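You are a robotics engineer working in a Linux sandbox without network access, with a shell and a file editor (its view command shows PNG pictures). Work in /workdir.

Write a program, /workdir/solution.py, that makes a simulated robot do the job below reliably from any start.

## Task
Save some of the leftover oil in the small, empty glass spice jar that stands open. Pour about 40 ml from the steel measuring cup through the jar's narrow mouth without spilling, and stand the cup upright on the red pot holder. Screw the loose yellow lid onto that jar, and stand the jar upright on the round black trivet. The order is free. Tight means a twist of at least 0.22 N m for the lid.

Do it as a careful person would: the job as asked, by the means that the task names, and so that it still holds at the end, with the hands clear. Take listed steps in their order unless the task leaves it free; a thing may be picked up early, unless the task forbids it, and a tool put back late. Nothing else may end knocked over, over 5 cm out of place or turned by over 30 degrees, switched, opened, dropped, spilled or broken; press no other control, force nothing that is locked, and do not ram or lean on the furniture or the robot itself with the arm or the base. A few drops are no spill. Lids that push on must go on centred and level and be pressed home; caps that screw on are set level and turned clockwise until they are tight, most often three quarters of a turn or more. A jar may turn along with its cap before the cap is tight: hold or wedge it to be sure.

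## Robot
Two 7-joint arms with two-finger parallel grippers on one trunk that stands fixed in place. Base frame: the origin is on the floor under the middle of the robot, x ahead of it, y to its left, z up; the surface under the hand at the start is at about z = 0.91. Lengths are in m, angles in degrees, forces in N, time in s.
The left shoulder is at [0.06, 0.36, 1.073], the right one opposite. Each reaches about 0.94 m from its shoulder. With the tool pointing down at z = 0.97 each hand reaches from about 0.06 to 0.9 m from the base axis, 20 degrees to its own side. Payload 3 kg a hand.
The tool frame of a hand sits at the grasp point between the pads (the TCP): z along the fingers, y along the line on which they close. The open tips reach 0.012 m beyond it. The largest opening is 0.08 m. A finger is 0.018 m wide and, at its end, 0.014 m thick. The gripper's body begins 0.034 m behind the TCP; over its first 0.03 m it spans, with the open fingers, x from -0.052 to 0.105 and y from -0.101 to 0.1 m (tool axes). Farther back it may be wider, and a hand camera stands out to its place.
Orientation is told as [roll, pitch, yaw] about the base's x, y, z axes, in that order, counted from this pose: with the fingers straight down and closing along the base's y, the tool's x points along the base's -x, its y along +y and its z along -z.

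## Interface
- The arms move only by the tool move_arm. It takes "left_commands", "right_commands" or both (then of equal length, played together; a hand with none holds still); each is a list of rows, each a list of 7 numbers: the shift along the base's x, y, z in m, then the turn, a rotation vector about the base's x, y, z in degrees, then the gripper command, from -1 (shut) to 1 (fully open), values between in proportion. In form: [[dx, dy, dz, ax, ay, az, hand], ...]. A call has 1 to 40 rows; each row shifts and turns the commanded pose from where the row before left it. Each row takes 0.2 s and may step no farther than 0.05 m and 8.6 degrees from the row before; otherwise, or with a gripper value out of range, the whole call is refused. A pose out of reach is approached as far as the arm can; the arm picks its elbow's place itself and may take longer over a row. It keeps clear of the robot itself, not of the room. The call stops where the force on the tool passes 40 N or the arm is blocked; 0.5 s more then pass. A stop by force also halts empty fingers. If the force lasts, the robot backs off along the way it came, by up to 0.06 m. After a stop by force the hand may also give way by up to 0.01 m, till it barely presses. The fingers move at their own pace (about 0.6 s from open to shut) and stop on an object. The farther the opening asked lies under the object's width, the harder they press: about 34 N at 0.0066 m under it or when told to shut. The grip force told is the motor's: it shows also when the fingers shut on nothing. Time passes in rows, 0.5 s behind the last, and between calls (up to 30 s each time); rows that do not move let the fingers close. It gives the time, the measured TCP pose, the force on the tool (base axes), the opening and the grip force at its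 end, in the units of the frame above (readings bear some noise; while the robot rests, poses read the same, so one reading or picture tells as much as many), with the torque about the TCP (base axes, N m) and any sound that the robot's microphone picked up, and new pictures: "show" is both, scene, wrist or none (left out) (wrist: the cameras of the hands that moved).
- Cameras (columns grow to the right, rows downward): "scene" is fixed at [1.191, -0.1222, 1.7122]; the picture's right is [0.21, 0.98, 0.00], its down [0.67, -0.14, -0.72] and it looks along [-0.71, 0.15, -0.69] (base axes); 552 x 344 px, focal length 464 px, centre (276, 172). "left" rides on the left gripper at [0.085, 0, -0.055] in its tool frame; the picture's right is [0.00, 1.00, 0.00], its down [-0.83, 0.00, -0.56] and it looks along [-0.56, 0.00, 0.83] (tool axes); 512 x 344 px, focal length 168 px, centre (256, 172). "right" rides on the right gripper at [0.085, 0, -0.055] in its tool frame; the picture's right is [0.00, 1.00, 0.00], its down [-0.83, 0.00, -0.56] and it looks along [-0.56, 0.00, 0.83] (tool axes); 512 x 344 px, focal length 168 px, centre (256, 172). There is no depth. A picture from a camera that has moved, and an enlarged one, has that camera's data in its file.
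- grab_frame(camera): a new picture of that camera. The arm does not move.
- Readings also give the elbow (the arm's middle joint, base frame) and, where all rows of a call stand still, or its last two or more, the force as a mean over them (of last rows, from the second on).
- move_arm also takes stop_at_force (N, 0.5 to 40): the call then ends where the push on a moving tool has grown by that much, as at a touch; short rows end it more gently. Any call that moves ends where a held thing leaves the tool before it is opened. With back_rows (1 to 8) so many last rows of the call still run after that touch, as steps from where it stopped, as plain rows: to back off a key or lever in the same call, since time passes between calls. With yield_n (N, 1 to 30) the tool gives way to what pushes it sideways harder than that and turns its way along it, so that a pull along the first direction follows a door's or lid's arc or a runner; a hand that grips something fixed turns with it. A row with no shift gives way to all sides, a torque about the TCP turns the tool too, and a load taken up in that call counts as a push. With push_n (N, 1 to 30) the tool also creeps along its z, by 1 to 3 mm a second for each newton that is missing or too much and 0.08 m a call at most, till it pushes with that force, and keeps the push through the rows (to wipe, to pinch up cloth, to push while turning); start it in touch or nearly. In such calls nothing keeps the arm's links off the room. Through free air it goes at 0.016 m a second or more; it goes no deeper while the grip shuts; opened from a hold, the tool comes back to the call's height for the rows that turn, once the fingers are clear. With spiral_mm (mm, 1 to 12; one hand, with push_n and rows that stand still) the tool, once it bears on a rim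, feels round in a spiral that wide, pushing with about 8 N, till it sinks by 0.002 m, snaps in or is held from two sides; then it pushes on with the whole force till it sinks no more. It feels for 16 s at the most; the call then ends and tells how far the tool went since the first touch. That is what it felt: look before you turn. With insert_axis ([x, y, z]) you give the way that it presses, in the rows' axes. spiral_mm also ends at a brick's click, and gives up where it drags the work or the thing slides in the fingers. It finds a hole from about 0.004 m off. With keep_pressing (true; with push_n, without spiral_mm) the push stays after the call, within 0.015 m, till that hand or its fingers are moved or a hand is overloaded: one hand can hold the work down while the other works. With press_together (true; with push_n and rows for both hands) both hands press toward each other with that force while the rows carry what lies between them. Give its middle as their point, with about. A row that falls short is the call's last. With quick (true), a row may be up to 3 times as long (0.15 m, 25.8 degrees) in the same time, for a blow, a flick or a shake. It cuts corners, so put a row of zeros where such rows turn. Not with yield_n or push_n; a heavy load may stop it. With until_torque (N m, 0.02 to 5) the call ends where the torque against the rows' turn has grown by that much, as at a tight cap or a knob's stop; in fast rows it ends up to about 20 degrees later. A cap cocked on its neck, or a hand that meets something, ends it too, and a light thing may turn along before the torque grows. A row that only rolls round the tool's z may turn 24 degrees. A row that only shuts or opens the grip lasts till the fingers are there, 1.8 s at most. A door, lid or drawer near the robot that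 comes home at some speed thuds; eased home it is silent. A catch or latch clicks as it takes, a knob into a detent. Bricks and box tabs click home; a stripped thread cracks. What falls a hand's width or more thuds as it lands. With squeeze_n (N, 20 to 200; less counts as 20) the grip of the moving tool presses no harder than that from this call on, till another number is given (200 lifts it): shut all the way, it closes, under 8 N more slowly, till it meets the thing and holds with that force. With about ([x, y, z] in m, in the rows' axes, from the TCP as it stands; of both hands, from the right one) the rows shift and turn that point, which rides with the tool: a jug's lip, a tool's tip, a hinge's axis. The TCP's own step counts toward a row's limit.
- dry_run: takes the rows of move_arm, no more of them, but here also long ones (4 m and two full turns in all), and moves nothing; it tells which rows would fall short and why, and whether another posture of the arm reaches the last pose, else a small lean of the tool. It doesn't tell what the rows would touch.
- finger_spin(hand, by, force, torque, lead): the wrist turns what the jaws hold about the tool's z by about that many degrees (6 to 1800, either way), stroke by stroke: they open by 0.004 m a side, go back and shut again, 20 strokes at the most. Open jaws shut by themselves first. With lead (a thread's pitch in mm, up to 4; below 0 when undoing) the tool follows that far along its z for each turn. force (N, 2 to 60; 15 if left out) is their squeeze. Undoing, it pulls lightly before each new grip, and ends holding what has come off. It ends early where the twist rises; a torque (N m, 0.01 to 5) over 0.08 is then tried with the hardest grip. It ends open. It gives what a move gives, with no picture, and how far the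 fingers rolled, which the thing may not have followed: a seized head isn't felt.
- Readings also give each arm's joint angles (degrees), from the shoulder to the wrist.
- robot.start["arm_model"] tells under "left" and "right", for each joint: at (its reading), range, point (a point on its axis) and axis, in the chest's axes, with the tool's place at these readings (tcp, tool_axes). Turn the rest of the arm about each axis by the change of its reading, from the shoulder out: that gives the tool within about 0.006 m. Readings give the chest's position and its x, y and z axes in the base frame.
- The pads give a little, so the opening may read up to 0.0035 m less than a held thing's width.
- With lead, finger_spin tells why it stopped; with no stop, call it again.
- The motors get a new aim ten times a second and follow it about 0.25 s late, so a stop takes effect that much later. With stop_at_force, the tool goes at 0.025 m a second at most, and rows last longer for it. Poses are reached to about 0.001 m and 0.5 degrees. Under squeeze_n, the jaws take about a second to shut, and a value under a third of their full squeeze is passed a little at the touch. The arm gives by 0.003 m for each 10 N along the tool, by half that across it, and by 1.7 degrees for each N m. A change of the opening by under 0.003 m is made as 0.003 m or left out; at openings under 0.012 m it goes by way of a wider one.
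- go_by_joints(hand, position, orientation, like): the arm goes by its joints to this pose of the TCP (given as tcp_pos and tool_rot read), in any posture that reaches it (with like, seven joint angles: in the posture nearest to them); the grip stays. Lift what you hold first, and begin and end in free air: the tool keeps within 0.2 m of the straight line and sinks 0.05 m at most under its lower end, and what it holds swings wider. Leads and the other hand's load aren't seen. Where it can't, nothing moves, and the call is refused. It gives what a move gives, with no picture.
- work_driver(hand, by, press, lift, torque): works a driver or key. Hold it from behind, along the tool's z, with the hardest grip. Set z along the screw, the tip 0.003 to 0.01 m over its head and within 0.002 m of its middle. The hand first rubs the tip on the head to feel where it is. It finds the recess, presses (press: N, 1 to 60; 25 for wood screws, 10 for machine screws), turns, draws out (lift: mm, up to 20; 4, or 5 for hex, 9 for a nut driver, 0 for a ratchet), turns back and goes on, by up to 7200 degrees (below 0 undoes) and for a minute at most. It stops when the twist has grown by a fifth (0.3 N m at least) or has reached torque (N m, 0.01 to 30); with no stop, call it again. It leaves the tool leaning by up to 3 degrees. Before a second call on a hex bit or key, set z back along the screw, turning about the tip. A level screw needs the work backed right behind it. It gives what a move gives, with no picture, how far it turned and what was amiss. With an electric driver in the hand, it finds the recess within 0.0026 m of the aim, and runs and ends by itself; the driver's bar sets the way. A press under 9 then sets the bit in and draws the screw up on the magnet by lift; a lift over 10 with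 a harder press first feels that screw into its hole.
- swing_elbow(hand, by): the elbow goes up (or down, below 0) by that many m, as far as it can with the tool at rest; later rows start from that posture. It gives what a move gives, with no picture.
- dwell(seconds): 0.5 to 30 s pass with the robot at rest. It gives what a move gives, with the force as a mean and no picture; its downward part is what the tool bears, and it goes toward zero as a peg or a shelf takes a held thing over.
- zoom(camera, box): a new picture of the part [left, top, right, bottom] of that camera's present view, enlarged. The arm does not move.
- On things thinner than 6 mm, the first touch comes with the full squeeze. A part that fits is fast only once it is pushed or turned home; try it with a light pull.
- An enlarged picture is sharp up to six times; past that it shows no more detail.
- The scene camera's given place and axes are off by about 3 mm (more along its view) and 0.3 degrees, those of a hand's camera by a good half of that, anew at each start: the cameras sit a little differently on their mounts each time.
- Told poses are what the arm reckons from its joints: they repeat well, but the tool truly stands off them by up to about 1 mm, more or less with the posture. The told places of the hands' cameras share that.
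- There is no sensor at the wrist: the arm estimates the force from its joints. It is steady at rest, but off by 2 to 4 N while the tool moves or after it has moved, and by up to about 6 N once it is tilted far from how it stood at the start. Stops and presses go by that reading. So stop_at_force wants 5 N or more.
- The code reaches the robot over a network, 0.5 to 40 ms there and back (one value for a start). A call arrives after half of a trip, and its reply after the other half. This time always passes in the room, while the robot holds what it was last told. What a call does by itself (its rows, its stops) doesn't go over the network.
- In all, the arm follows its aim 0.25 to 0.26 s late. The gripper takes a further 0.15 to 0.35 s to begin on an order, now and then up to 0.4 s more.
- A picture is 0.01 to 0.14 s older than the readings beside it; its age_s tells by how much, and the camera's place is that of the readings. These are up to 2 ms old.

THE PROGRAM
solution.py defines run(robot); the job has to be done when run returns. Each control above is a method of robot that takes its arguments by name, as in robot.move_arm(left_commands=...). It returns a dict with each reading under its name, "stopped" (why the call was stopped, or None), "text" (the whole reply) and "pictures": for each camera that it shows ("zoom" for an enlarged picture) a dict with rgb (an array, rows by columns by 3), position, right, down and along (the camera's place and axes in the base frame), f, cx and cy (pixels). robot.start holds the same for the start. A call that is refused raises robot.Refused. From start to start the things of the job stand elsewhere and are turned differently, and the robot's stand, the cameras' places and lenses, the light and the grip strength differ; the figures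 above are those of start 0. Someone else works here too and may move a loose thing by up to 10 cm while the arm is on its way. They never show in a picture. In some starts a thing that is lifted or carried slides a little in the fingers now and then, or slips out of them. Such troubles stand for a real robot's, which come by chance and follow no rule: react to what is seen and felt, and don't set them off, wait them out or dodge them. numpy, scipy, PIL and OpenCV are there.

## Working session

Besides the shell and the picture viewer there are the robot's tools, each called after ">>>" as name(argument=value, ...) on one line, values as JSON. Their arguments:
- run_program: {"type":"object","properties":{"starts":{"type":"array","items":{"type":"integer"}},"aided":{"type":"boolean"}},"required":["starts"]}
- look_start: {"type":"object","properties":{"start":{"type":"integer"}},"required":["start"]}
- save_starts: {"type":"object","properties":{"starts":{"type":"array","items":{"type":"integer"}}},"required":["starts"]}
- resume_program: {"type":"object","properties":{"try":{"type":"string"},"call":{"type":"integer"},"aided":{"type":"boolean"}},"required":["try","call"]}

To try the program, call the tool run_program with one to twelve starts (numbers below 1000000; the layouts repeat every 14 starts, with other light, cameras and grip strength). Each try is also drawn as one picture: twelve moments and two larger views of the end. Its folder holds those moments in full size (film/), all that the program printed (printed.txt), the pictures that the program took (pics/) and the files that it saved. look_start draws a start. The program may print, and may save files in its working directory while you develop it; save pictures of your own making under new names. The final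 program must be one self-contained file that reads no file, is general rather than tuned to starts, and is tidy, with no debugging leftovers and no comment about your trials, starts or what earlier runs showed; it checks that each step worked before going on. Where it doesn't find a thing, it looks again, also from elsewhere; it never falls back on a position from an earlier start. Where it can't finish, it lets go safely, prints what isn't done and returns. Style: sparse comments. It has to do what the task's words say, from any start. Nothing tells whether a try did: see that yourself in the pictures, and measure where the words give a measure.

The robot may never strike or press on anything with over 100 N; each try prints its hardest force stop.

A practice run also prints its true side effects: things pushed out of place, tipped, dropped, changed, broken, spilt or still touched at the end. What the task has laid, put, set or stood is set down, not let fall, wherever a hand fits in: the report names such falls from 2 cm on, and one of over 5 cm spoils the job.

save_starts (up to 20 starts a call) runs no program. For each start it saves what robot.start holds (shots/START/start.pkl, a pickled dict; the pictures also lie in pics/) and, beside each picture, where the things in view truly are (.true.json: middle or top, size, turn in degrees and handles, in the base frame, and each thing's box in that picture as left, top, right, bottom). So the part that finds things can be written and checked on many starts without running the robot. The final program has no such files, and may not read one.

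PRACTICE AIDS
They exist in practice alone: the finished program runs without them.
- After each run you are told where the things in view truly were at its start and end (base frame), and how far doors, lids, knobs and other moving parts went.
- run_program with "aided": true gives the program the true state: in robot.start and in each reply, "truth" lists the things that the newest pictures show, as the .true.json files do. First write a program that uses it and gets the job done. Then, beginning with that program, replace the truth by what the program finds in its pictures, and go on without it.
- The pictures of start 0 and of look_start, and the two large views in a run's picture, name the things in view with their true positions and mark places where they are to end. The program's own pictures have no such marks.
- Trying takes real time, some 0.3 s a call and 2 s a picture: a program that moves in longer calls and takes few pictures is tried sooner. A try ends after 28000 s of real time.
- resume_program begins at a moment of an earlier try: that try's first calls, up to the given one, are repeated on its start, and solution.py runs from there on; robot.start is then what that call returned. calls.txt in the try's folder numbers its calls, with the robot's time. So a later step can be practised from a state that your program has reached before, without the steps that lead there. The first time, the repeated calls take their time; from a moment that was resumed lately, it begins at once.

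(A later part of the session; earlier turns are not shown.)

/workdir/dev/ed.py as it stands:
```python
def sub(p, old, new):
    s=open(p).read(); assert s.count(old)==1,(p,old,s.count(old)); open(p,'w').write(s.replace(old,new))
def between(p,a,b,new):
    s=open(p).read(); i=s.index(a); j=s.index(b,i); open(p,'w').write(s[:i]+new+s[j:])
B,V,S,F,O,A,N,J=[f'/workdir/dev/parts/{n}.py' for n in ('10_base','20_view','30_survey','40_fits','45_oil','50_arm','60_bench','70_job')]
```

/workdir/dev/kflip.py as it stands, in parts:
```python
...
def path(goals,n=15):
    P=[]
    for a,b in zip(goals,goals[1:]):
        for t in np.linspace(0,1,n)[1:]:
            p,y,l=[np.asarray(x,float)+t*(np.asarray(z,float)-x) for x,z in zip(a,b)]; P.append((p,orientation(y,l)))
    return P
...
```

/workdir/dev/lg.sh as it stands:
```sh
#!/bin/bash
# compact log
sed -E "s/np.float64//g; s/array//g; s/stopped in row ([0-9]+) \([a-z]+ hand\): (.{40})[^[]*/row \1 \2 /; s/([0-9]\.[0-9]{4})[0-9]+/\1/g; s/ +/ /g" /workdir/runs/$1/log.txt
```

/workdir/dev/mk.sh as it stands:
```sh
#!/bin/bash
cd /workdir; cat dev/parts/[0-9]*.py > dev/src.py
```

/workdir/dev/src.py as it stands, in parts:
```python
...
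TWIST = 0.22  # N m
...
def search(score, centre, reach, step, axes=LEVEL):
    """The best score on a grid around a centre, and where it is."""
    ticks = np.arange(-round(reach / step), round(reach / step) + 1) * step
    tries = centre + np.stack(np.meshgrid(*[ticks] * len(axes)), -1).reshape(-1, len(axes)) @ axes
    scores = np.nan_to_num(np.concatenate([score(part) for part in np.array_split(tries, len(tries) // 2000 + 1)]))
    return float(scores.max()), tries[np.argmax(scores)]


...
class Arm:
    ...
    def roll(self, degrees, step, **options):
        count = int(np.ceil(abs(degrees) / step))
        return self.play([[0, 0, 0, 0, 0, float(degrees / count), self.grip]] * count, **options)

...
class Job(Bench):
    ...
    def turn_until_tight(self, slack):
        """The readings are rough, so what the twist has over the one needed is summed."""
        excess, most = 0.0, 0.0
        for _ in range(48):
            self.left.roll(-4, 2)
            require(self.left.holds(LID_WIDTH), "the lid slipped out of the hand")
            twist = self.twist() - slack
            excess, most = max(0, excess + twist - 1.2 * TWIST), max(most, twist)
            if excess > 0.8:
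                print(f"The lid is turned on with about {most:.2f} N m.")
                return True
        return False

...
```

>>> run_program(starts=[420000,420001,420002,420003,420004,420005,420006,420007,420008,420009,420010,420011])

```text
start 420000: the program ran to its end; ended at 472 s after 243 calls; force stops 0; side effects: none; picture: runs/055_start420000/film.png
truly, at the start (base frame, m): measuring cup middle [0.466, -0.007, 0.936], turned -79.0 degrees; paprika jar middle [0.683, 0.045, 0.96], turned 35.0 degrees; pot holder middle [0.484, -0.272, 0.916], turned -13.0 degrees; trivet top [0.718, 0.281, 0.928], turned 23.0 degrees; lid middle [0.54, -0.43, 1.004], turned 90.0 degrees; oregano jar middle [0.54, -0.43, 0.96], turned 90.0 degrees; lid middle [0.52, 0.12, 0.919], turned 90.0 degrees
truly, at the end (base frame, m): measuring cup middle [0.486, -0.254, 0.947], turned 75.0 degrees; paprika jar middle [0.717, 0.282, 0.978], turned -132.0 degrees; pot holder middle [0.484, -0.272, 0.916], turned -13.0 degrees; trivet top [0.718, 0.281, 0.928], turned 23.0 degrees; lid middle [0.54, -0.43, 1.004], turned 90.0 degrees; pepper mill middle [0.48, -0.65, 1.0], turned 90.0 degrees; salt shaker middle [0.53, -0.57, 0.954], turned 90.0 degrees; oregano jar middle [0.54, -0.43, 0.96], turned 90.0 degrees
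truly, parts that move: heat dial turns from 0 (shut) to 180 (open) degrees: 0 at the start, 0 to 0 on the way, 0 at the end; kitchen timer's dial turns from 0 (shut) to 355 (open) degrees: 0 at the start, 0 to 0 on the way, 0 at the end
The jar holds about 40 ml.
The lid is turned on with about 0.74 N m.
Done.

start 420001: the program ran to its end; ended at 512 s after 271 calls; force stops 0; side effects: none; picture: runs/055_start420001/film.png
truly, at the start (base frame, m): measuring cup middle [0.679, -0.052, 0.936], turned 1.0 degrees; paprika jar middle [0.525, 0.224, 0.96], turned -126.0 degrees; pot holder middle [0.58, -0.29, 0.916], turned 90.0 degrees; trivet top [0.754, 0.271, 0.928], turned 148.0 degrees; lid middle [0.52, 0.12, 0.919], turned 90.0 degrees; bamboo chopping board middle [0.671, 0.622, 0.915], turned 93.0 degrees
truly, at the end (base frame, m): measuring cup middle [0.598, -0.26, 0.947], turned 75.0 degrees; paprika jar middle [0.758, 0.273, 0.978], turned 48.0 degrees; pot holder middle [0.58, -0.29, 0.916], turned 90.0 degrees; lid middle [0.5, -0.75, 1.087], turned 90.0 degrees; lid middle [0.54, -0.43, 1.004], turned 90.0 degrees; pepper mill middle [0.48, -0.65, 1.0], turned 90.0 degrees; salt shaker middle [0.53, -0.57, 0.954], turned 90.0 degrees; oregano jar middle [0.54, -0.43, 0.96], turned 90.0 degrees; hot sauce bottle middle [0.5, -0.75, 1.001], turned 90.0 degrees
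truly, parts that move: heat dial turns from 0 (shut) to 180 (open) degrees: 0 at the start, 0 to 0 on the way, 0 at the end; kitchen timer's dial turns from 0 (shut) to 355 (open) degrees: 0 at the start, 0 to 0 on the way, 0 at the end
The jar holds about 41 ml.
The lid is turned on with about 0.48 N m.
Done.

start 420002: the program ran to its end; ended at 449 s after 239 calls; force stops 0; side effects: none; picture: runs/055_start420002/film.png
truly, at the start (base frame, m): measuring cup middle [0.684, -0.072, 0.936], turned -105.0 degrees; paprika jar middle [0.439, -0.032, 0.96], turned 164.0 degrees; pot holder middle [0.58, -0.34, 0.916], turned 90.0 degrees; trivet top [0.703, 0.206, 0.928], turned -98.0 degrees; lid middle [0.54, -0.48, 1.004], turned 90.0 degrees; oregano jar middle [0.54, -0.48, 0.96], turned 90.0 degrees; lid middle [0.52, 0.07, 0.919], turned 90.0 degrees; heat dial middle [0.957, -0.276, 0.978], turned to 0.0 degrees (shut 0.0, open 180.0)
truly, at the end (base frame, m): measuring cup middle [0.594, -0.309, 0.947], turned 75.0 degrees; paprika jar middle [0.701, 0.203, 0.978], turned 18.0 degrees; pot holder middle [0.58, -0.34, 0.916], turned 90.0 degrees; trivet top [0.703, 0.206, 0.928], turned -98.0 degrees; lid middle [0.54, -0.48, 1.004], turned 90.0 degrees; pepper mill middle [0.48, -0.7, 1.0], turned 90.0 degrees; oregano jar middle [0.54, -0.48, 0.96], turned 90.0 degrees; salt shaker middle [0.53, -0.62, 0.954], turned 90.0 degrees
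truly, parts that move: heat dial turns from 0 (shut) to 180 (open) degrees: 0 at the start, 0 to 0 on the way, 0 at the end; kitchen timer's dial turns from 0 (shut) to 355 (open) degrees: 0 at the start, 0 to 0 on the way, 0 at the end
The jar holds about 40 ml.
The lid is turned on with about 0.71 N m.
Done.

start 420003: the program ran to its end; ended at 510 s after 274 calls; force stops 0; side effects: none; picture: runs/055_start420003/film.png
truly, at the start (base frame, m): measuring cup middle [0.406, 0.008, 0.936], turned 162.0 degrees; paprika jar middle [0.386, 0.151, 0.96], turned 133.0 degrees; pot holder middle [0.484, -0.213, 0.916], turned -17.0 degrees; trivet top [0.629, 0.232, 0.928], turned -59.0 degrees; lid middle [0.47, 0.12, 0.919], turned 90.0 degrees; trivet middle [0.629, 0.232, 0.919], turned -59.0 degrees
truly, at the end (base frame, m): measuring cup middle [0.484, -0.194, 0.947], turned 75.0 degrees; paprika jar middle [0.635, 0.229, 0.978], turned -44.0 degrees; pot holder middle [0.484, -0.213, 0.916], turned -17.0 degrees; trivet top [0.629, 0.232, 0.928], turned -59.0 degrees; lid middle [0.49, -0.43, 1.004], turned 90.0 degrees; pepper mill middle [0.43, -0.65, 1.0], turned 90.0 degrees; salt shaker middle [0.48, -0.57, 0.954], turned 90.0 degrees; oregano jar middle [0.49, -0.43, 0.96], turned 90.0 degrees; hot sauce bottle middle [0.45, -0.75, 1.001], turned 90.0 degrees
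truly, parts that move: heat dial turns from 0 (shut) to 180 (open) degrees: 0 at the start, 0 to 0 on the way, 0 at the end; kitchen timer's dial turns from 0 (shut) to 355 (open) degrees: 0 at the start, 0 to 0 on the way, 0 at the end
The jar holds about 39 ml.
The lid is turned on with about 1.29 N m.
Done.

start 420004: the program ran to its end; ended at 430 s after 238 calls; force stops 0; side effects: none; picture: runs/055_start420004/film.png
truly, at the start (base frame, m): measuring cup middle [0.442, 0.011, 0.936], turned 46.0 degrees; paprika jar middle [0.57, 0.062, 0.96], turned 164.0 degrees; pot holder middle [0.53, -0.24, 0.916], turned 90.0 degrees; trivet top [0.563, 0.347, 0.928], turned -110.0 degrees; lid middle [0.47, 0.17, 0.919], turned 90.0 degrees; lid middle [0.49, -0.38, 1.004], turned 90.0 degrees
truly, at the end (base frame, m): measuring cup middle [0.547, -0.21, 0.947], turned 75.0 degrees; paprika jar middle [0.565, 0.346, 0.978], turned 4.0 degrees; pot holder middle [0.53, -0.24, 0.916], turned 90.0 degrees; trivet top [0.563, 0.347, 0.928], turned -110.0 degrees; lid middle [0.45, -0.7, 1.087], turned 90.0 degrees; pepper mill middle [0.43, -0.6, 1.0], turned 90.0 degrees; lid middle [0.49, -0.38, 1.004], turned 90.0 degrees; salt shaker middle [0.48, -0.52, 0.954], turned 90.0 degrees; hot sauce bottle middle [0.45, -0.7, 1.001], turned 90.0 degrees; lid middle [0.565, 0.346, 1.022], turned 115.0 degrees; oregano jar middle [0.49, -0.38, 0.96], turned 90.0 degrees
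truly, parts that move: heat dial turns from 0 (shut) to 180 (open) degrees: 0 at the start, 0 to 0 on the way, 0 at the end; kitchen timer's dial turns from 0 (shut) to 355 (open) degrees: 0 at the start, 0 to 0 on the way, 0 at the end
The jar holds about 39 ml.
The lid is turned on with about 0.50 N m.
Done.

start 420005: the program ran to its end; ended at 508 s after 291 calls; force stops 0; side effects: none; picture: runs/055_start420005/film.png
truly, at the start (base frame, m): measuring cup middle [0.603, -0.022, 0.936], turned -140.0 degrees; paprika jar middle [0.794, 0.037, 0.96], turned -112.0 degrees; pot holder middle [0.63, -0.29, 0.916], turned 90.0 degrees; trivet top [0.729, 0.235, 0.928], turned -13.0 degrees; lid middle [0.59, -0.43, 1.004], turned 90.0 degrees; oregano jar middle [0.59, -0.43, 0.96], turned 90.0 degrees; lid middle [0.57, 0.12, 0.919], turned 90.0 degrees; trivet middle [0.729, 0.235, 0.919], turned -13.0 degrees
truly, at the end (base frame, m): measuring cup middle [0.644, -0.26, 0.947], turned 75.0 degrees; paprika jar middle [0.729, 0.234, 0.978], turned 67.0 degrees; pot holder middle [0.63, -0.29, 0.916], turned 90.0 degrees; trivet top [0.729, 0.235, 0.928], turned -13.0 degrees; pepper mill middle [0.53, -0.65, 1.0], turned 90.0 degrees; lid middle [0.59, -0.43, 1.004], turned 90.0 degrees; salt shaker middle [0.58, -0.57, 0.954], turned 90.0 degrees; oregano jar middle [0.59, -0.43, 0.96], turned 90.0 degrees; hot sauce bottle middle [0.55, -0.75, 1.001], turned 90.0 degrees
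truly, parts that move: heat dial turns from 0 (shut) to 180 (open) degrees: 0 at the start, 0 to 0 on the way, 0 at the end; kitchen timer's dial turns from 0 (shut) to 355 (open) degrees: 0 at the start, 0 to 0 on the way, 0 at the end
The jar holds about 39 ml.
The lid is turned on with about 0.53 N m.
Done.

start 420006: the program ran to its end; ended at 514 s after 276 calls; force stops 0; side effects: none; picture: runs/055_start420006/film.png
truly, at the start (base frame, m): measuring cup middle [0.455, -0.063, 0.936], turned -36.0 degrees; paprika jar middle [0.717, 0.169, 0.96], turned 18.0 degrees; pot holder middle [0.58, -0.29, 0.916], turned 90.0 degrees; trivet top [0.49, 0.274, 0.928], turned -156.0 degrees; lid middle [0.54, -0.43, 1.004], turned 90.0 degrees
truly, at the end (base frame, m): measuring cup middle [0.595, -0.26, 0.947], turned 75.0 degrees; paprika jar middle [0.493, 0.276, 0.978], turned -169.0 degrees; pot holder middle [0.58, -0.29, 0.916], turned 90.0 degrees; trivet top [0.49, 0.274, 0.928], turned -156.0 degrees; lid middle [0.54, -0.43, 1.004], turned 90.0 degrees; pepper mill middle [0.48, -0.65, 1.0], turned 90.0 degrees; lid middle [0.493, 0.276, 1.022], turned 124.0 degrees; salt shaker middle [0.53, -0.57, 0.954], turned 90.0 degrees; oregano jar middle [0.54, -0.43, 0.96], turned 90.0 degrees
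truly, parts that move: kitchen timer's dial turns from 0 (shut) to 355 (open) degrees: 0 at the start, 0 to 0 on the way, 0 at the end; heat dial turns from 0 (shut) to 180 (open) degrees: 0 at the start, 0 to 0 on the way, 0 at the end
The jar holds about 41 ml.
The lid is turned on with about 0.69 N m.
Done.

start 420007: the program ran to its end; ended at 475 s after 241 calls; force stops 0; side effects: none; picture: runs/055_start420007/film.png
truly, at the start (base frame, m): measuring cup middle [0.551, -0.08, 0.936], turned -68.0 degrees; paprika jar middle [0.699, -0.009, 0.96], turned -30.0 degrees; pot holder middle [0.63, -0.29, 0.916], turned 90.0 degrees; trivet top [0.798, 0.217, 0.928], turned 83.0 degrees; lid middle [0.59, -0.43, 1.004], turned 90.0 degrees; oregano jar middle [0.59, -0.43, 0.96], turned 90.0 degrees; lid middle [0.57, 0.12, 0.919], turned 90.0 degrees
truly, at the end (base frame, m): measuring cup middle [0.647, -0.262, 0.947], turned 75.0 degrees; paprika jar middle [0.776, 0.221, 0.978], turned 166.0 degrees; pot holder middle [0.63, -0.29, 0.916], turned 90.0 degrees; trivet top [0.798, 0.217, 0.928], turned 83.0 degrees; pepper mill middle [0.53, -0.65, 1.0], turned 90.0 degrees; lid middle [0.59, -0.43, 1.004], turned 90.0 degrees; salt shaker middle [0.58, -0.57, 0.954], turned 90.0 degrees; oregano jar middle [0.59, -0.43, 0.96], turned 90.0 degrees; hot sauce bottle middle [0.55, -0.75, 1.001], turned 90.0 degrees
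truly, parts that move: heat dial turns from 0 (shut) to 180 (open) degrees: 0 at the start, 0 to 0 on the way, 0 at the end; kitchen timer's dial turns from 0 (shut) to 355 (open) degrees: 0 at the start, 0 to 0 on the way, 0 at the end
The jar holds about 41 ml.
The lid is turned on with about 0.66 N m.
Done.

start 420008: the program ran to its end; ended at 445 s after 243 calls; force stops 0; side effects: none; picture: runs/055_start420008/film.png
truly, at the start (base frame, m): measuring cup middle [0.487, -0.132, 0.936], turned 3.0 degrees; paprika jar middle [0.564, 0.04, 0.96], turned -96.0 degrees; pot holder middle [0.58, -0.29, 0.916], turned 90.0 degrees; trivet top [0.623, 0.274, 0.928], turned 152.0 degrees; lid middle [0.54, -0.43, 1.004], turned 90.0 degrees; oregano jar middle [0.54, -0.43, 0.96], turned 90.0 degrees; lid middle [0.52, 0.12, 0.919], turned 90.0 degrees; trivet middle [0.623, 0.274, 0.919], turned 152.0 degrees
truly, at the end (base frame, m): measuring cup middle [0.593, -0.26, 0.947], turned 74.0 degrees; paprika jar middle [0.622, 0.275, 0.978], turned 94.0 degrees; pot holder middle [0.58, -0.29, 0.916], turned 90.0 degrees; trivet top [0.623, 0.274, 0.928], turned 152.0 degrees; lid middle [0.54, -0.43, 1.004], turned 90.0 degrees; pepper mill middle [0.48, -0.65, 1.0], turned 90.0 degrees; salt shaker middle [0.53, -0.57, 0.954], turned 90.0 degrees; oregano jar middle [0.54, -0.43, 0.96], turned 90.0 degrees; hot sauce bottle middle [0.5, -0.75, 1.001], turned 90.0 degrees
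truly, parts that move: heat dial turns from 0 (shut) to 180 (open) degrees: 0 at the start, 0 to 0 on the way, 0 at the end; kitchen timer's dial turns from 0 (shut) to 355 (open) degrees: 0 at the start, 0 to 0 on the way, 0 at the end
The jar holds about 41 ml.
The lid is turned on with about 0.73 N m.
Done.

start 420009: the program ran to its end; ended at 493 s after 269 calls; force stops 0; side effects: none; picture: runs/055_start420009/film.png
truly, at the start (base frame, m): measuring cup middle [0.441, -0.02, 0.936], turned -75.0 degrees; paprika jar middle [0.553, 0.009, 0.96], turned 10.0 degrees; pot holder middle [0.58, -0.24, 0.916], turned 90.0 degrees; trivet top [0.715, 0.293, 0.928], turned 10.0 degrees; lid middle [0.54, -0.38, 1.004], turned 90.0 degrees; oregano jar middle [0.54, -0.38, 0.96], turned 90.0 degrees; trivet middle [0.715, 0.293, 0.919], turned 10.0 degrees; lid middle [0.52, 0.17, 0.919], turned 90.0 degrees; heat dial middle [0.956, -0.176, 0.978], turned to 0.0 degrees (shut 0.0, open 180.0); glass lid middle [0.765, -0.47, 0.949], turned 115.0 degrees; salt shaker middle [0.53, -0.52, 0.954], turned 90.0 degrees
truly, at the end (base frame, m): measuring cup middle [0.598, -0.213, 0.947], turned 75.0 degrees; paprika jar middle [0.713, 0.292, 0.978], turned -165.0 degrees; pot holder middle [0.58, -0.24, 0.916], turned 90.0 degrees; trivet top [0.715, 0.293, 0.928], turned 10.0 degrees; pepper mill middle [0.48, -0.6, 1.0], turned 90.0 degrees; lid middle [0.54, -0.38, 1.004], turned 90.0 degrees; hot sauce bottle middle [0.5, -0.7, 1.001], turned 90.0 degrees; salt shaker middle [0.53, -0.52, 0.954], turned 90.0 degrees; oregano jar middle [0.54, -0.38, 0.96], turned 90.0 degrees
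truly, parts that move: heat dial turns from 0 (shut) to 180 (open) degrees: 0 at the start, 0 to 0 on the way, 0 at the end; kitchen timer's dial turns from 0 (shut) to 355 (open) degrees: 0 at the start, 0 to 0 on the way, 0 at the end
The jar holds about 40 ml.
The lid is turned on with about 0.73 N m.
Done.

start 420010: the program ran to its end; ended at 520 s after 294 calls; force stops 0; side effects: none; picture: runs/055_start420010/film.png
truly, at the start (base frame, m): measuring cup middle [0.583, -0.082, 0.936], turned -122.0 degrees; paprika jar middle [0.758, -0.015, 0.96], turned -18.0 degrees; pot holder middle [0.63, -0.29, 0.916], turned 90.0 degrees; trivet top [0.77, 0.26, 0.928], turned 64.0 degrees; lid middle [0.59, -0.43, 1.004], turned 90.0 degrees; oregano jar middle [0.59, -0.43, 0.96], turned 90.0 degrees; lid middle [0.57, 0.12, 0.919], turned 90.0 degrees; trivet middle [0.77, 0.26, 0.919], turned 64.0 degrees
truly, at the end (base frame, m): measuring cup middle [0.645, -0.259, 0.947], turned 75.0 degrees; paprika jar middle [0.771, 0.257, 0.978], turned 168.0 degrees; pot holder middle [0.63, -0.29, 0.916], turned 90.0 degrees; trivet top [0.77, 0.26, 0.928], turned 64.0 degrees; lid middle [0.55, -0.75, 1.087], turned 90.0 degrees; pepper mill middle [0.53, -0.65, 1.0], turned 90.0 degrees; lid middle [0.59, -0.43, 1.004], turned 90.0 degrees; salt shaker middle [0.58, -0.57, 0.954], turned 90.0 degrees; oregano jar middle [0.59, -0.43, 0.96], turned 90.0 degrees; hot sauce bottle middle [0.55, -0.75, 1.001], turned 90.0 degrees
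truly, parts that move: heat dial turns from 0 (shut) to 180 (open) degrees: 0 at the start, 0 to 0 on the way, 0 at the end; kitchen timer's dial turns from 0 (shut) to 355 (open) degrees: 0 at the start, 0 to 0 on the way, 0 at the end
The jar holds about 39 ml.
The lid is turned on with about 0.57 N m.
Done.

start 420011: the program ran to its end; ended at 495 s after 268 calls; force stops 0; side effects: none; picture: runs/055_start420011/film.png
truly, at the start (base frame, m): measuring cup middle [0.659, -0.057, 0.936], turned 105.0 degrees; paprika jar middle [0.768, 0.04, 0.96], turned -100.0 degrees; pot holder middle [0.63, -0.29, 0.916], turned 90.0 degrees; trivet top [0.747, 0.253, 0.928], turned 71.0 degrees; lid middle [0.59, -0.43, 1.004], turned 90.0 degrees; lid middle [0.57, 0.12, 0.919], turned 90.0 degrees; oregano jar middle [0.59, -0.43, 0.96], turned 90.0 degrees; trivet middle [0.747, 0.253, 0.919], turned 71.0 degrees
truly, at the end (base frame, m): measuring cup middle [0.645, -0.259, 0.947], turned 74.0 degrees; paprika jar middle [0.75, 0.251, 0.978], turned 85.0 degrees; pot holder middle [0.63, -0.29, 0.916], turned 90.0 degrees; trivet top [0.747, 0.253, 0.928], turned 71.0 degrees; lid middle [0.55, -0.75, 1.087], turned 90.0 degrees; pepper mill middle [0.53, -0.65, 1.0], turned 90.0 degrees; lid middle [0.59, -0.43, 1.004], turned 90.0 degrees; salt shaker middle [0.58, -0.57, 0.954], turned 90.0 degrees; oregano jar middle [0.59, -0.43, 0.96], turned 90.0 degrees; hot sauce bottle middle [0.55, -0.75, 1.001], turned 90.0 degrees
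truly, parts that move: heat dial turns from 0 (shut) to 180 (open) degrees: 0 at the start, 0 to 0 on the way, 0 at the end; kitchen timer's dial turns from 0 (shut) to 355 (open) degrees: 0 at the start, 0 to 0 on the way, 0 at the end
The jar holds about 40 ml.
The lid is turned on with about 0.58 N m.
Done.
```

```bash
cd /workdir; for d in runs/036_start30[0-7] runs/044* runs/045* runs/046*; do echo -n "$(basename $d): "; bash dev/lg.sh $(basename $d) | grep -E "left roll \[-?[0-9]\.|right open_to \[0.0\]" | tail -42 | python -c "
import sys,re
o=[]
for l in sys.stdin:
    a,b=map(float,re.search(r'Tz (\S+) (\S+)',l).groups()); o.append(('|' if 'open_to' in l else '')+f'{(a-b)/2:.2f}'.replace('0.','.'))
print(' '.join(o))"; done; bash dev/lg.sh 046_start302 | grep "left roll" | tail -2 | cut -c1-120
```

```text
036_start300: |.14 |-.12 .08 .03 .10 .23 .34 .30 .48 .40 .35 .56 .51
036_start301: |-.08 |-.23 -.08 -.05 .09 .20 .30 .28 .22 .43 .41 .33
036_start302: |-.07 |-.24 -.21 -.14 -.12 -.08 .07 .21 .26 .32 .61 .49
036_start303: |-.07 |.07 .11 .02 .16 .29 .34 .55 .53 .73 .55 .71 .52 .69
036_start304: |.12 |.04 .02 .08 .07 .16 .33 .38 .47 .48 .48 .39 .57 .58 .62 .39
036_start305: |-.12 |.06 -.02 -.02 .01 -.01 .01 .21 .25 .26 .38 .62 .54 .39 .63 .45 .48 .38 .38 .58
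036_start306: |-.07 |.04 .08 .10 .17 .20 .34 .43 .55 .43 .36 .57 .62 .38 .36 .53 .62
036_start307: |-.02 |-.10 -.07 -.11 -.01 .12 .20 .29 .18 .25 .39 .42 .61 .59 .26
044_start260007: 
045_start260007: .06 .06 .16 .14 .23 .41 .46 .53 .32 .76 .59 .66 .38 .27 .83 .69 .67 .75
046_start302: -.20 -.14 -.11 -.07 .09 .17 .21 .30 .73 1.23 1.02 .95 .71 1.10 .93 .81 .64
 . left roll [-6.0, 2.0] {} at [0.5607 0.1514 1.1295] yaw -89.6 w 0.0385 g 43.8 F [-1.1 3.6 -3. ] Tz 0.82 -0.81 t=392
 . left roll [-6.0, 2.0] {} at [0.5599 0.1509 1.1297] yaw -95.8 w 0.0381 g 44.7 F [ 1.4 1.3 -3.6] Tz 0.66 -0.61 t=393
```

```bash
cd /workdir; python - <<'EOF'
import sys; sys.path.insert(0,'dev')
from ed import *
sub(J,'''        for _ in range(48):
            self.left.roll(-4, 2)
''','''        for _ in range(64):
            self.left.roll(-3, 1.5)
''')
sub(J,'''            if excess > 0.8:
''','''            if excess > 0.8 or twist > 3 * TWIST:
''')
EOF
bash dev/mk.sh; cp dev/src.py solution.py; cp dev/src.py dev/bak/final_v5.py; rm -rf dev/bak/parts_v6; cp -r dev/parts dev/bak/parts_v6; python -c "import solution"; grep -n -A13 "def turn_until_tight" solution.py
```

```text
1205:    def turn_until_tight(self, slack):
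1206-        """The readings are rough, so what the twist has over the one needed is summed."""
1207-        excess, most = 0.0, 0.0
1208-        for _ in range(64):
1209-            self.left.roll(-3, 1.5)
1210-            require(self.left.holds(LID_WIDTH), "the lid slipped out of the hand")
1211-            twist = self.twist() - slack
1212-            excess, most = max(0, excess + twist - 1.2 * TWIST), max(most, twist)
1213-            if excess > 0.8 or twist > 3 * TWIST:
1214-                print(f"The lid is turned on with about {most:.2f} N m.")
1215-                return True
1216-        return False
1217-
1218-    def regain_lid(self, cap):
```

>>> run_program(starts=[530012,530013,530014,530015,530016,530017,530018,530019,530020,530021,530022,530023])

```text
start 530012: the program ran to its end; ended at 462 s after 239 calls; force stops 0; side effects: none; picture: runs/056_start530012/film.png
truly, at the start (base frame, m): measuring cup middle [0.466, -0.007, 0.936], turned -79.0 degrees; paprika jar middle [0.683, 0.045, 0.96], turned 35.0 degrees; pot holder middle [0.484, -0.272, 0.916], turned -13.0 degrees; trivet top [0.718, 0.281, 0.928], turned 23.0 degrees; lid middle [0.54, -0.43, 1.004], turned 90.0 degrees; lid middle [0.52, 0.12, 0.919], turned 90.0 degrees
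truly, at the end (base frame, m): measuring cup middle [0.487, -0.254, 0.947], turned 75.0 degrees; paprika jar middle [0.72, 0.278, 0.978], turned -123.0 degrees; pot holder middle [0.484, -0.272, 0.916], turned -13.0 degrees; trivet top [0.718, 0.281, 0.928], turned 23.0 degrees; lid middle [0.5, -0.75, 1.087], turned 90.0 degrees; lid middle [0.54, -0.43, 1.004], turned 90.0 degrees; pepper mill middle [0.48, -0.65, 1.0], turned 90.0 degrees; salt shaker middle [0.53, -0.57, 0.954], turned 90.0 degrees; oregano jar middle [0.54, -0.43, 0.96], turned 90.0 degrees; hot sauce bottle middle [0.5, -0.75, 1.001], turned 90.0 degrees
truly, parts that move: heat dial turns from 0 (shut) to 180 (open) degrees: 0 at the start, 0 to 0 on the way, 0 at the end; kitchen timer's dial turns from 0 (shut) to 355 (open) degrees: 0 at the start, 0 to 0 on the way, 0 at the end
The jar holds about 39 ml.
The lid is turned on with about 0.48 N m.
Done.

start 530013: the program ran to its end; ended at 502 s after 275 calls; force stops 0; side effects: none; picture: runs/056_start530013/film.png
truly, at the start (base frame, m): measuring cup middle [0.679, -0.052, 0.936], turned 1.0 degrees; paprika jar middle [0.525, 0.224, 0.96], turned -126.0 degrees; pot holder middle [0.58, -0.29, 0.916], turned 90.0 degrees; trivet top [0.754, 0.271, 0.928], turned 148.0 degrees; lid middle [0.52, 0.12, 0.919], turned 90.0 degrees; trivet middle [0.754, 0.271, 0.919], turned 148.0 degrees
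truly, at the end (base frame, m): measuring cup middle [0.597, -0.264, 0.947], turned 75.0 degrees; paprika jar middle [0.757, 0.269, 0.978], turned 48.0 degrees; pot holder middle [0.58, -0.29, 0.916], turned 90.0 degrees; lid middle [0.5, -0.75, 1.087], turned 90.0 degrees; lid middle [0.54, -0.43, 1.004], turned 90.0 degrees; pepper mill middle [0.48, -0.65, 1.0], turned 90.0 degrees; salt shaker middle [0.53, -0.57, 0.954], turned 90.0 degrees; oregano jar middle [0.54, -0.43, 0.96], turned 90.0 degrees; hot sauce bottle middle [0.5, -0.75, 1.001], turned 90.0 degrees
truly, parts that move: heat dial turns from 0 (shut) to 180 (open) degrees: 0 at the start, 0 to 0 on the way, 0 at the end; kitchen timer's dial turns from 0 (shut) to 355 (open) degrees: 0 at the start, 0 to 0 on the way, 0 at the end
The jar holds about 41 ml.
The lid is turned on with about 0.67 N m.
Done.

start 530014: the program ran to its end; ended at 458 s after 245 calls; force stops 0; side effects: none; picture: runs/056_start530014/film.png
truly, at the start (base frame, m): measuring cup middle [0.684, -0.072, 0.936], turned -105.0 degrees; paprika jar middle [0.439, -0.032, 0.96], turned 164.0 degrees; pot holder middle [0.58, -0.34, 0.916], turned 90.0 degrees; trivet top [0.703, 0.206, 0.928], turned -98.0 degrees; lid middle [0.54, -0.48, 1.004], turned 90.0 degrees; trivet middle [0.703, 0.206, 0.919], turned -98.0 degrees; oregano jar middle [0.54, -0.48, 0.96], turned 90.0 degrees; lid middle [0.52, 0.07, 0.919], turned 90.0 degrees
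truly, at the end (base frame, m): measuring cup middle [0.597, -0.313, 0.947], turned 75.0 degrees; paprika jar middle [0.704, 0.204, 0.978], turned 16.0 degrees; pot holder middle [0.58, -0.34, 0.916], turned 90.0 degrees; trivet top [0.703, 0.206, 0.928], turned -98.0 degrees; lid middle [0.54, -0.48, 1.004], turned 90.0 degrees; pepper mill middle [0.48, -0.7, 1.0], turned 90.0 degrees; oregano jar middle [0.54, -0.48, 0.96], turned 90.0 degrees; salt shaker middle [0.53, -0.62, 0.954], turned 90.0 degrees
truly, parts that move: heat dial turns from 0 (shut) to 180 (open) degrees: 0 at the start, 0 to 0 on the way, 0 at the end; kitchen timer's dial turns from 0 (shut) to 355 (open) degrees: 0 at the start, 0 to 0 on the way, 0 at the end
The jar holds about 41 ml.
The lid is turned on with about 0.69 N m.
Done.

start 530015: the program ran to its end; ended at 547 s after 311 calls; force stops 0; side effects: none; picture: runs/056_start530015/film.png
truly, at the start (base frame, m): measuring cup middle [0.406, 0.008, 0.936], turned 162.0 degrees; paprika jar middle [0.386, 0.151, 0.96], turned 133.0 degrees; pot holder middle [0.484, -0.213, 0.916], turned -17.0 degrees; trivet top [0.629, 0.232, 0.928], turned -59.0 degrees; trivet middle [0.629, 0.232, 0.919], turned -59.0 degrees; lid middle [0.47, 0.12, 0.919], turned 90.0 degrees
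truly, at the end (base frame, m): measuring cup middle [0.487, -0.191, 0.947], turned 74.0 degrees; paprika jar middle [0.636, 0.233, 0.978], turned -41.0 degrees; pot holder middle [0.484, -0.213, 0.916], turned -17.0 degrees; trivet top [0.629, 0.232, 0.928], turned -59.0 degrees; lid middle [0.45, -0.75, 1.087], turned 90.0 degrees; lid middle [0.49, -0.43, 1.004], turned 90.0 degrees; pepper mill middle [0.43, -0.65, 1.0], turned 90.0 degrees; salt shaker middle [0.48, -0.57, 0.954], turned 90.0 degrees; oregano jar middle [0.49, -0.43, 0.96], turned 90.0 degrees; hot sauce bottle middle [0.45, -0.75, 1.001], turned 90.0 degrees
truly, parts that move: heat dial turns from 0 (shut) to 180 (open) degrees: 0 at the start, 0 to 0 on the way, 0 at the end; kitchen timer's dial turns from 0 (shut) to 355 (open) degrees: 0 at the start, 0 to 0 on the way, 0 at the end
Trouble: the jar slipped out of the hand.
The jar holds about 40 ml.
The lid is turned on with about 0.67 N m.
Done.

start 530016: the program ran to its end; ended at 451 s after 250 calls; force stops 0; side effects: none; picture: runs/056_start530016/film.png
truly, at the start (base frame, m): measuring cup middle [0.442, 0.011, 0.936], turned 46.0 degrees; paprika jar middle [0.57, 0.062, 0.96], turned 164.0 degrees; pot holder middle [0.53, -0.24, 0.916], turned 90.0 degrees; trivet top [0.563, 0.347, 0.928], turned -110.0 degrees; lid middle [0.49, -0.38, 1.004], turned 90.0 degrees; trivet middle [0.563, 0.347, 0.919], turned -110.0 degrees; lid middle [0.47, 0.17, 0.919], turned 90.0 degrees; oregano jar middle [0.49, -0.38, 0.96], turned 90.0 degrees
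truly, at the end (base frame, m): measuring cup middle [0.548, -0.208, 0.947], turned 75.0 degrees; paprika jar middle [0.565, 0.346, 0.978], turned -12.0 degrees; pot holder middle [0.53, -0.24, 0.916], turned 90.0 degrees; trivet top [0.563, 0.347, 0.928], turned -110.0 degrees; lid middle [0.45, -0.7, 1.087], turned 90.0 degrees; pepper mill middle [0.43, -0.6, 1.0], turned 90.0 degrees; lid middle [0.49, -0.38, 1.004], turned 90.0 degrees; salt shaker middle [0.48, -0.52, 0.954], turned 90.0 degrees; hot sauce bottle middle [0.45, -0.7, 1.001], turned 90.0 degrees; lid middle [0.565, 0.346, 1.022], turned 99.0 degrees; oregano jar middle [0.49, -0.38, 0.96], turned 90.0 degrees
truly, parts that move: heat dial turns from 0 (shut) to 180 (open) degrees: 0 at the start, 0 to 0 on the way, 0 at the end; kitchen timer's dial turns from 0 (shut) to 355 (open) degrees: 0 at the start, 0 to 0 on the way, 0 at the end
The jar holds about 40 ml.
The lid is turned on with about 0.62 N m.
Done.

start 530017: the program ran to its end; ended at 682 s after 661 calls; force stops 0; side effects: spice jar tipped; picture: runs/056_start530017/film.png
truly, at the start (base frame, m): measuring cup middle [0.603, -0.022, 0.936], turned -140.0 degrees; paprika jar middle [0.794, 0.037, 0.96], turned -113.0 degrees; pot holder middle [0.63, -0.29, 0.916], turned 90.0 degrees; trivet top [0.729, 0.235, 0.928], turned -14.0 degrees; lid middle [0.59, -0.43, 1.004], turned 90.0 degrees; lid middle [0.57, 0.12, 0.919], turned 90.0 degrees; oregano jar middle [0.59, -0.43, 0.96], turned 90.0 degrees; trivet middle [0.729, 0.235, 0.919], turned -14.0 degrees
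truly, at the end (base frame, m): measuring cup middle [0.603, -0.022, 0.936], turned -140.0 degrees; paprika jar middle [0.682, 0.092, 0.932], turned -111.0 degrees; pot holder middle [0.63, -0.29, 0.916], turned 90.0 degrees; trivet top [0.729, 0.235, 0.928], turned -14.0 degrees; lid middle [0.55, -0.75, 1.087], turned 90.0 degrees; pepper mill middle [0.53, -0.65, 1.0], turned 90.0 degrees; lid middle [0.59, -0.43, 1.004], turned 90.0 degrees; salt shaker middle [0.58, -0.57, 0.954], turned 90.0 degrees; oregano jar middle [0.59, -0.43, 0.96], turned 90.0 degrees; hot sauce bottle middle [0.55, -0.75, 1.001], turned 90.0 degrees
truly, parts that move: heat dial turns from 0 (shut) to 180 (open) degrees: 0 at the start, 0 to 0 on the way, 0 at the end; kitchen timer's dial turns from 0 (shut) to 355 (open) degrees: 0 at the start, 0 to 0 on the way, 0 at the end
Trouble: the jar was not found.
Trouble: the jar was not found.
Trouble: the jar was not found.
Trouble: the jar was not found.
Trouble: the jar was not found.
Trouble: the jar was not found.
Trouble: the jar was not found.
Trouble: the jar was not found.
Not done: pouring the oil, standing the cup on the pot holder, screwing the lid on, standing the jar on the trivet, the last check of the cup.

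start 530018: the program ran to its end; ended at 503 s after 277 calls; force stops 0; side effects: none; picture: runs/056_start530018/film.png
truly, at the start (base frame, m): measuring cup middle [0.455, -0.063, 0.936], turned -36.0 degrees; paprika jar middle [0.717, 0.169, 0.96], turned 18.0 degrees; pot holder middle [0.58, -0.29, 0.916], turned 90.0 degrees; trivet top [0.49, 0.274, 0.928], turned -156.0 degrees; trivet middle [0.49, 0.274, 0.919], turned -156.0 degrees; lid middle [0.54, -0.43, 1.004], turned 90.0 degrees
truly, at the end (base frame, m): measuring cup middle [0.596, -0.263, 0.947], turned 75.0 degrees; paprika jar middle [0.493, 0.278, 0.978], turned -168.0 degrees; pot holder middle [0.58, -0.29, 0.916], turned 90.0 degrees; trivet top [0.49, 0.274, 0.928], turned -156.0 degrees; lid middle [0.5, -0.75, 1.087], turned 90.0 degrees; lid middle [0.54, -0.43, 1.004], turned 90.0 degrees; pepper mill middle [0.48, -0.65, 1.0], turned 90.0 degrees; lid middle [0.493, 0.278, 1.022], turned 129.0 degrees; salt shaker middle [0.53, -0.57, 0.954], turned 90.0 degrees; oregano jar middle [0.54, -0.43, 0.96], turned 90.0 degrees; hot sauce bottle middle [0.5, -0.75, 1.001], turned 90.0 degrees
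truly, parts that move: kitchen timer's dial turns from 0 (shut) to 355 (open) degrees: 0 at the start, 0 to 0 on the way, 0 at the end; heat dial turns from 0 (shut) to 180 (open) degrees: 0 at the start, 0 to 0 on the way, 0 at the end
The jar holds about 39 ml.
The lid is turned on with about 0.76 N m.
Done.

start 530019: the program ran to its end; ended at 469 s after 247 calls; force stops 0; side effects: none; picture: runs/056_start530019/film.png
truly, at the start (base frame, m): measuring cup middle [0.551, -0.08, 0.936], turned -68.0 degrees; paprika jar middle [0.699, -0.009, 0.96], turned -30.0 degrees; pot holder middle [0.63, -0.29, 0.916], turned 90.0 degrees; trivet top [0.798, 0.217, 0.928], turned 83.0 degrees; lid middle [0.59, -0.43, 1.004], turned 90.0 degrees; lid middle [0.57, 0.12, 0.919], turned 90.0 degrees; oregano jar middle [0.59, -0.43, 0.96], turned 90.0 degrees; trivet middle [0.798, 0.217, 0.919], turned 83.0 degrees
truly, at the end (base frame, m): measuring cup middle [0.645, -0.261, 0.947], turned 75.0 degrees; paprika jar middle [0.777, 0.218, 0.978], turned 156.0 degrees; pot holder middle [0.63, -0.29, 0.916], turned 90.0 degrees; trivet top [0.798, 0.217, 0.928], turned 83.0 degrees; pepper mill middle [0.53, -0.65, 1.0], turned 90.0 degrees; lid middle [0.59, -0.43, 1.004], turned 90.0 degrees; salt shaker middle [0.58, -0.57, 0.954], turned 90.0 degrees; oregano jar middle [0.59, -0.43, 0.96], turned 90.0 degrees; hot sauce bottle middle [0.55, -0.75, 1.001], turned 90.0 degrees
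truly, parts that move: heat dial turns from 0 (shut) to 180 (open) degrees: 0 at the start, 0 to 0 on the way, 0 at the end; kitchen timer's dial turns from 0 (shut) to 355 (open) degrees: 0 at the start, 0 to 0 on the way, 0 at the end
The jar holds about 39 ml.
The lid is turned on with about 0.73 N m.
Done.

start 530020: the program ran to its end; ended at 426 s after 243 calls; force stops 0; side effects: none; picture: runs/056_start530020/film.png
truly, at the start (base frame, m): measuring cup middle [0.487, -0.132, 0.936], turned 3.0 degrees; paprika jar middle [0.564, 0.04, 0.96], turned -96.0 degrees; pot holder middle [0.58, -0.29, 0.916], turned 90.0 degrees; trivet top [0.623, 0.274, 0.928], turned 152.0 degrees; lid middle [0.52, 0.12, 0.919], turned 90.0 degrees; trivet middle [0.623, 0.274, 0.919], turned 152.0 degrees; lid middle [0.54, -0.43, 1.004], turned 90.0 degrees; oregano jar middle [0.54, -0.43, 0.96], turned 90.0 degrees
truly, at the end (base frame, m): measuring cup middle [0.594, -0.257, 0.947], turned 75.0 degrees; paprika jar middle [0.624, 0.271, 0.978], turned 98.0 degrees; pot holder middle [0.58, -0.29, 0.916], turned 90.0 degrees; trivet top [0.623, 0.274, 0.928], turned 152.0 degrees; lid middle [0.5, -0.75, 1.087], turned 90.0 degrees; lid middle [0.54, -0.43, 1.004], turned 90.0 degrees; pepper mill middle [0.48, -0.65, 1.0], turned 90.0 degrees; salt shaker middle [0.53, -0.57, 0.954], turned 90.0 degrees; oregano jar middle [0.54, -0.43, 0.96], turned 90.0 degrees; hot sauce bottle middle [0.5, -0.75, 1.001], turned 90.0 degrees
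truly, parts that move: heat dial turns from 0 (shut) to 180 (open) degrees: 0 at the start, 0 to 0 on the way, 0 at the end; kitchen timer's dial turns from 0 (shut) to 355 (open) degrees: 0 at the start, 0 to 0 on the way, 0 at the end
The jar holds about 39 ml.
The lid is turned on with about 0.55 N m.
Done.

start 530021: the program ran to its end; ended at 487 s after 269 calls; force stops 0; side effects: none; picture: runs/056_start530021/film.png
truly, at the start (base frame, m): measuring cup middle [0.441, -0.02, 0.936], turned -75.0 degrees; paprika jar middle [0.553, 0.009, 0.96], turned 10.0 degrees; pot holder middle [0.58, -0.24, 0.916], turned 90.0 degrees; trivet top [0.715, 0.293, 0.928], turned 10.0 degrees; lid middle [0.54, -0.38, 1.004], turned 90.0 degrees; lid middle [0.52, 0.17, 0.919], turned 90.0 degrees; oregano jar middle [0.54, -0.38, 0.96], turned 90.0 degrees
truly, at the end (base frame, m): measuring cup middle [0.594, -0.211, 0.947], turned 75.0 degrees; paprika jar middle [0.714, 0.29, 0.978], turned -149.0 degrees; pot holder middle [0.58, -0.24, 0.916], turned 90.0 degrees; trivet top [0.715, 0.293, 0.928], turned 10.0 degrees; pepper mill middle [0.48, -0.6, 1.0], turned 90.0 degrees; lid middle [0.54, -0.38, 1.004], turned 90.0 degrees; hot sauce bottle middle [0.5, -0.7, 1.001], turned 90.0 degrees; salt shaker middle [0.53, -0.52, 0.954], turned 90.0 degrees; oregano jar middle [0.54, -0.38, 0.96], turned 90.0 degrees
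truly, parts that move: heat dial turns from 0 (shut) to 180 (open) degrees: 0 at the start, 0 to 0 on the way, 0 at the end; kitchen timer's dial turns from 0 (shut) to 355 (open) degrees: 0 at the start, 0 to 0 on the way, 0 at the end
The jar holds about 40 ml.
The lid is turned on with about 0.54 N m.
Done.

start 530022: the program ran to its end; ended at 571 s after 360 calls; force stops 0; side effects: measuring cup was dropped, not set down; picture: runs/056_start530022/film.png
truly, at the start (base frame, m): measuring cup middle [0.583, -0.082, 0.936], turned -122.0 degrees; paprika jar middle [0.758, -0.015, 0.96], turned -18.0 degrees; pot holder middle [0.63, -0.29, 0.916], turned 90.0 degrees; trivet top [0.77, 0.26, 0.928], turned 64.0 degrees; lid middle [0.59, -0.43, 1.004], turned 90.0 degrees; oregano jar middle [0.59, -0.43, 0.96], turned 90.0 degrees; lid middle [0.57, 0.12, 0.919], turned 90.0 degrees; salt shaker middle [0.58, -0.57, 0.954], turned 90.0 degrees
truly, at the end (base frame, m): measuring cup middle [0.613, -0.001, 0.936], turned 72.0 degrees; paprika jar middle [0.699, 0.018, 0.96], turned -16.0 degrees; pot holder middle [0.63, -0.29, 0.916], turned 90.0 degrees; trivet top [0.77, 0.26, 0.928], turned 64.0 degrees; lid middle [0.55, -0.75, 1.087], turned 90.0 degrees; pepper mill middle [0.53, -0.65, 1.0], turned 90.0 degrees; lid middle [0.59, -0.43, 1.004], turned 90.0 degrees; salt shaker middle [0.58, -0.57, 0.954], turned 90.0 degrees; oregano jar middle [0.59, -0.43, 0.96], turned 90.0 degrees; hot sauce bottle middle [0.55, -0.75, 1.001], turned 90.0 degrees
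truly, parts that move: heat dial turns from 0 (shut) to 180 (open) degrees: 0 at the start, 0 to 0 on the way, 0 at the end
Trouble: stopped in row 30 (right hand): the held thing left the tool.
The jar holds about 39 ml.
Trouble: the hand met something on its way to the cup.
Trouble: the hand met something on its way to the cup.
Trouble: the hand met something on its way to the cup.
Trouble: the hand met something on its way to the cup.
Trouble: the hand met something on its way to the cup.
Trouble: the hand met something on its way to the cup.
Trouble: the hand met something on its way to the cup.
Trouble: the hand met something on its way to the cup.
Not done: standing the cup on the pot holder, screwing the lid on, standing the jar on the trivet, the last check of the cup.

start 530023: the program ran to its end; ended at 519 s after 290 calls; force stops 0; side effects: none; picture: runs/056_start530023/film.png
truly, at the start (base frame, m): measuring cup middle [0.659, -0.057, 0.936], turned 105.0 degrees; paprika jar middle [0.768, 0.04, 0.96], turned -100.0 degrees; pot holder middle [0.63, -0.29, 0.916], turned 90.0 degrees; trivet top [0.747, 0.253, 0.928], turned 71.0 degrees; lid middle [0.59, -0.43, 1.004], turned 90.0 degrees; oregano jar middle [0.59, -0.43, 0.96], turned 90.0 degrees; lid middle [0.57, 0.12, 0.919], turned 90.0 degrees; trivet middle [0.747, 0.253, 0.919], turned 71.0 degrees
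truly, at the end (base frame, m): measuring cup middle [0.646, -0.261, 0.947], turned 75.0 degrees; paprika jar middle [0.748, 0.251, 0.978], turned 88.0 degrees; pot holder middle [0.63, -0.29, 0.916], turned 90.0 degrees; trivet top [0.747, 0.253, 0.928], turned 71.0 degrees; lid middle [0.55, -0.75, 1.087], turned 90.0 degrees; pepper mill middle [0.53, -0.65, 1.0], turned 90.0 degrees; lid middle [0.59, -0.43, 1.004], turned 90.0 degrees; salt shaker middle [0.58, -0.57, 0.954], turned 90.0 degrees; oregano jar middle [0.59, -0.43, 0.96], turned 90.0 degrees; hot sauce bottle middle [0.55, -0.75, 1.001], turned 90.0 degrees
truly, parts that move: heat dial turns from 0 (shut) to 180 (open) degrees: 0 at the start, 0 to 0 on the way, 0 at the end; kitchen timer's dial turns from 0 (shut) to 355 (open) degrees: 0 at the start, 0 to 0 on the way, 0 at the end
The jar holds about 40 ml.
The lid is turned on with about 0.50 N m.
Done.
```

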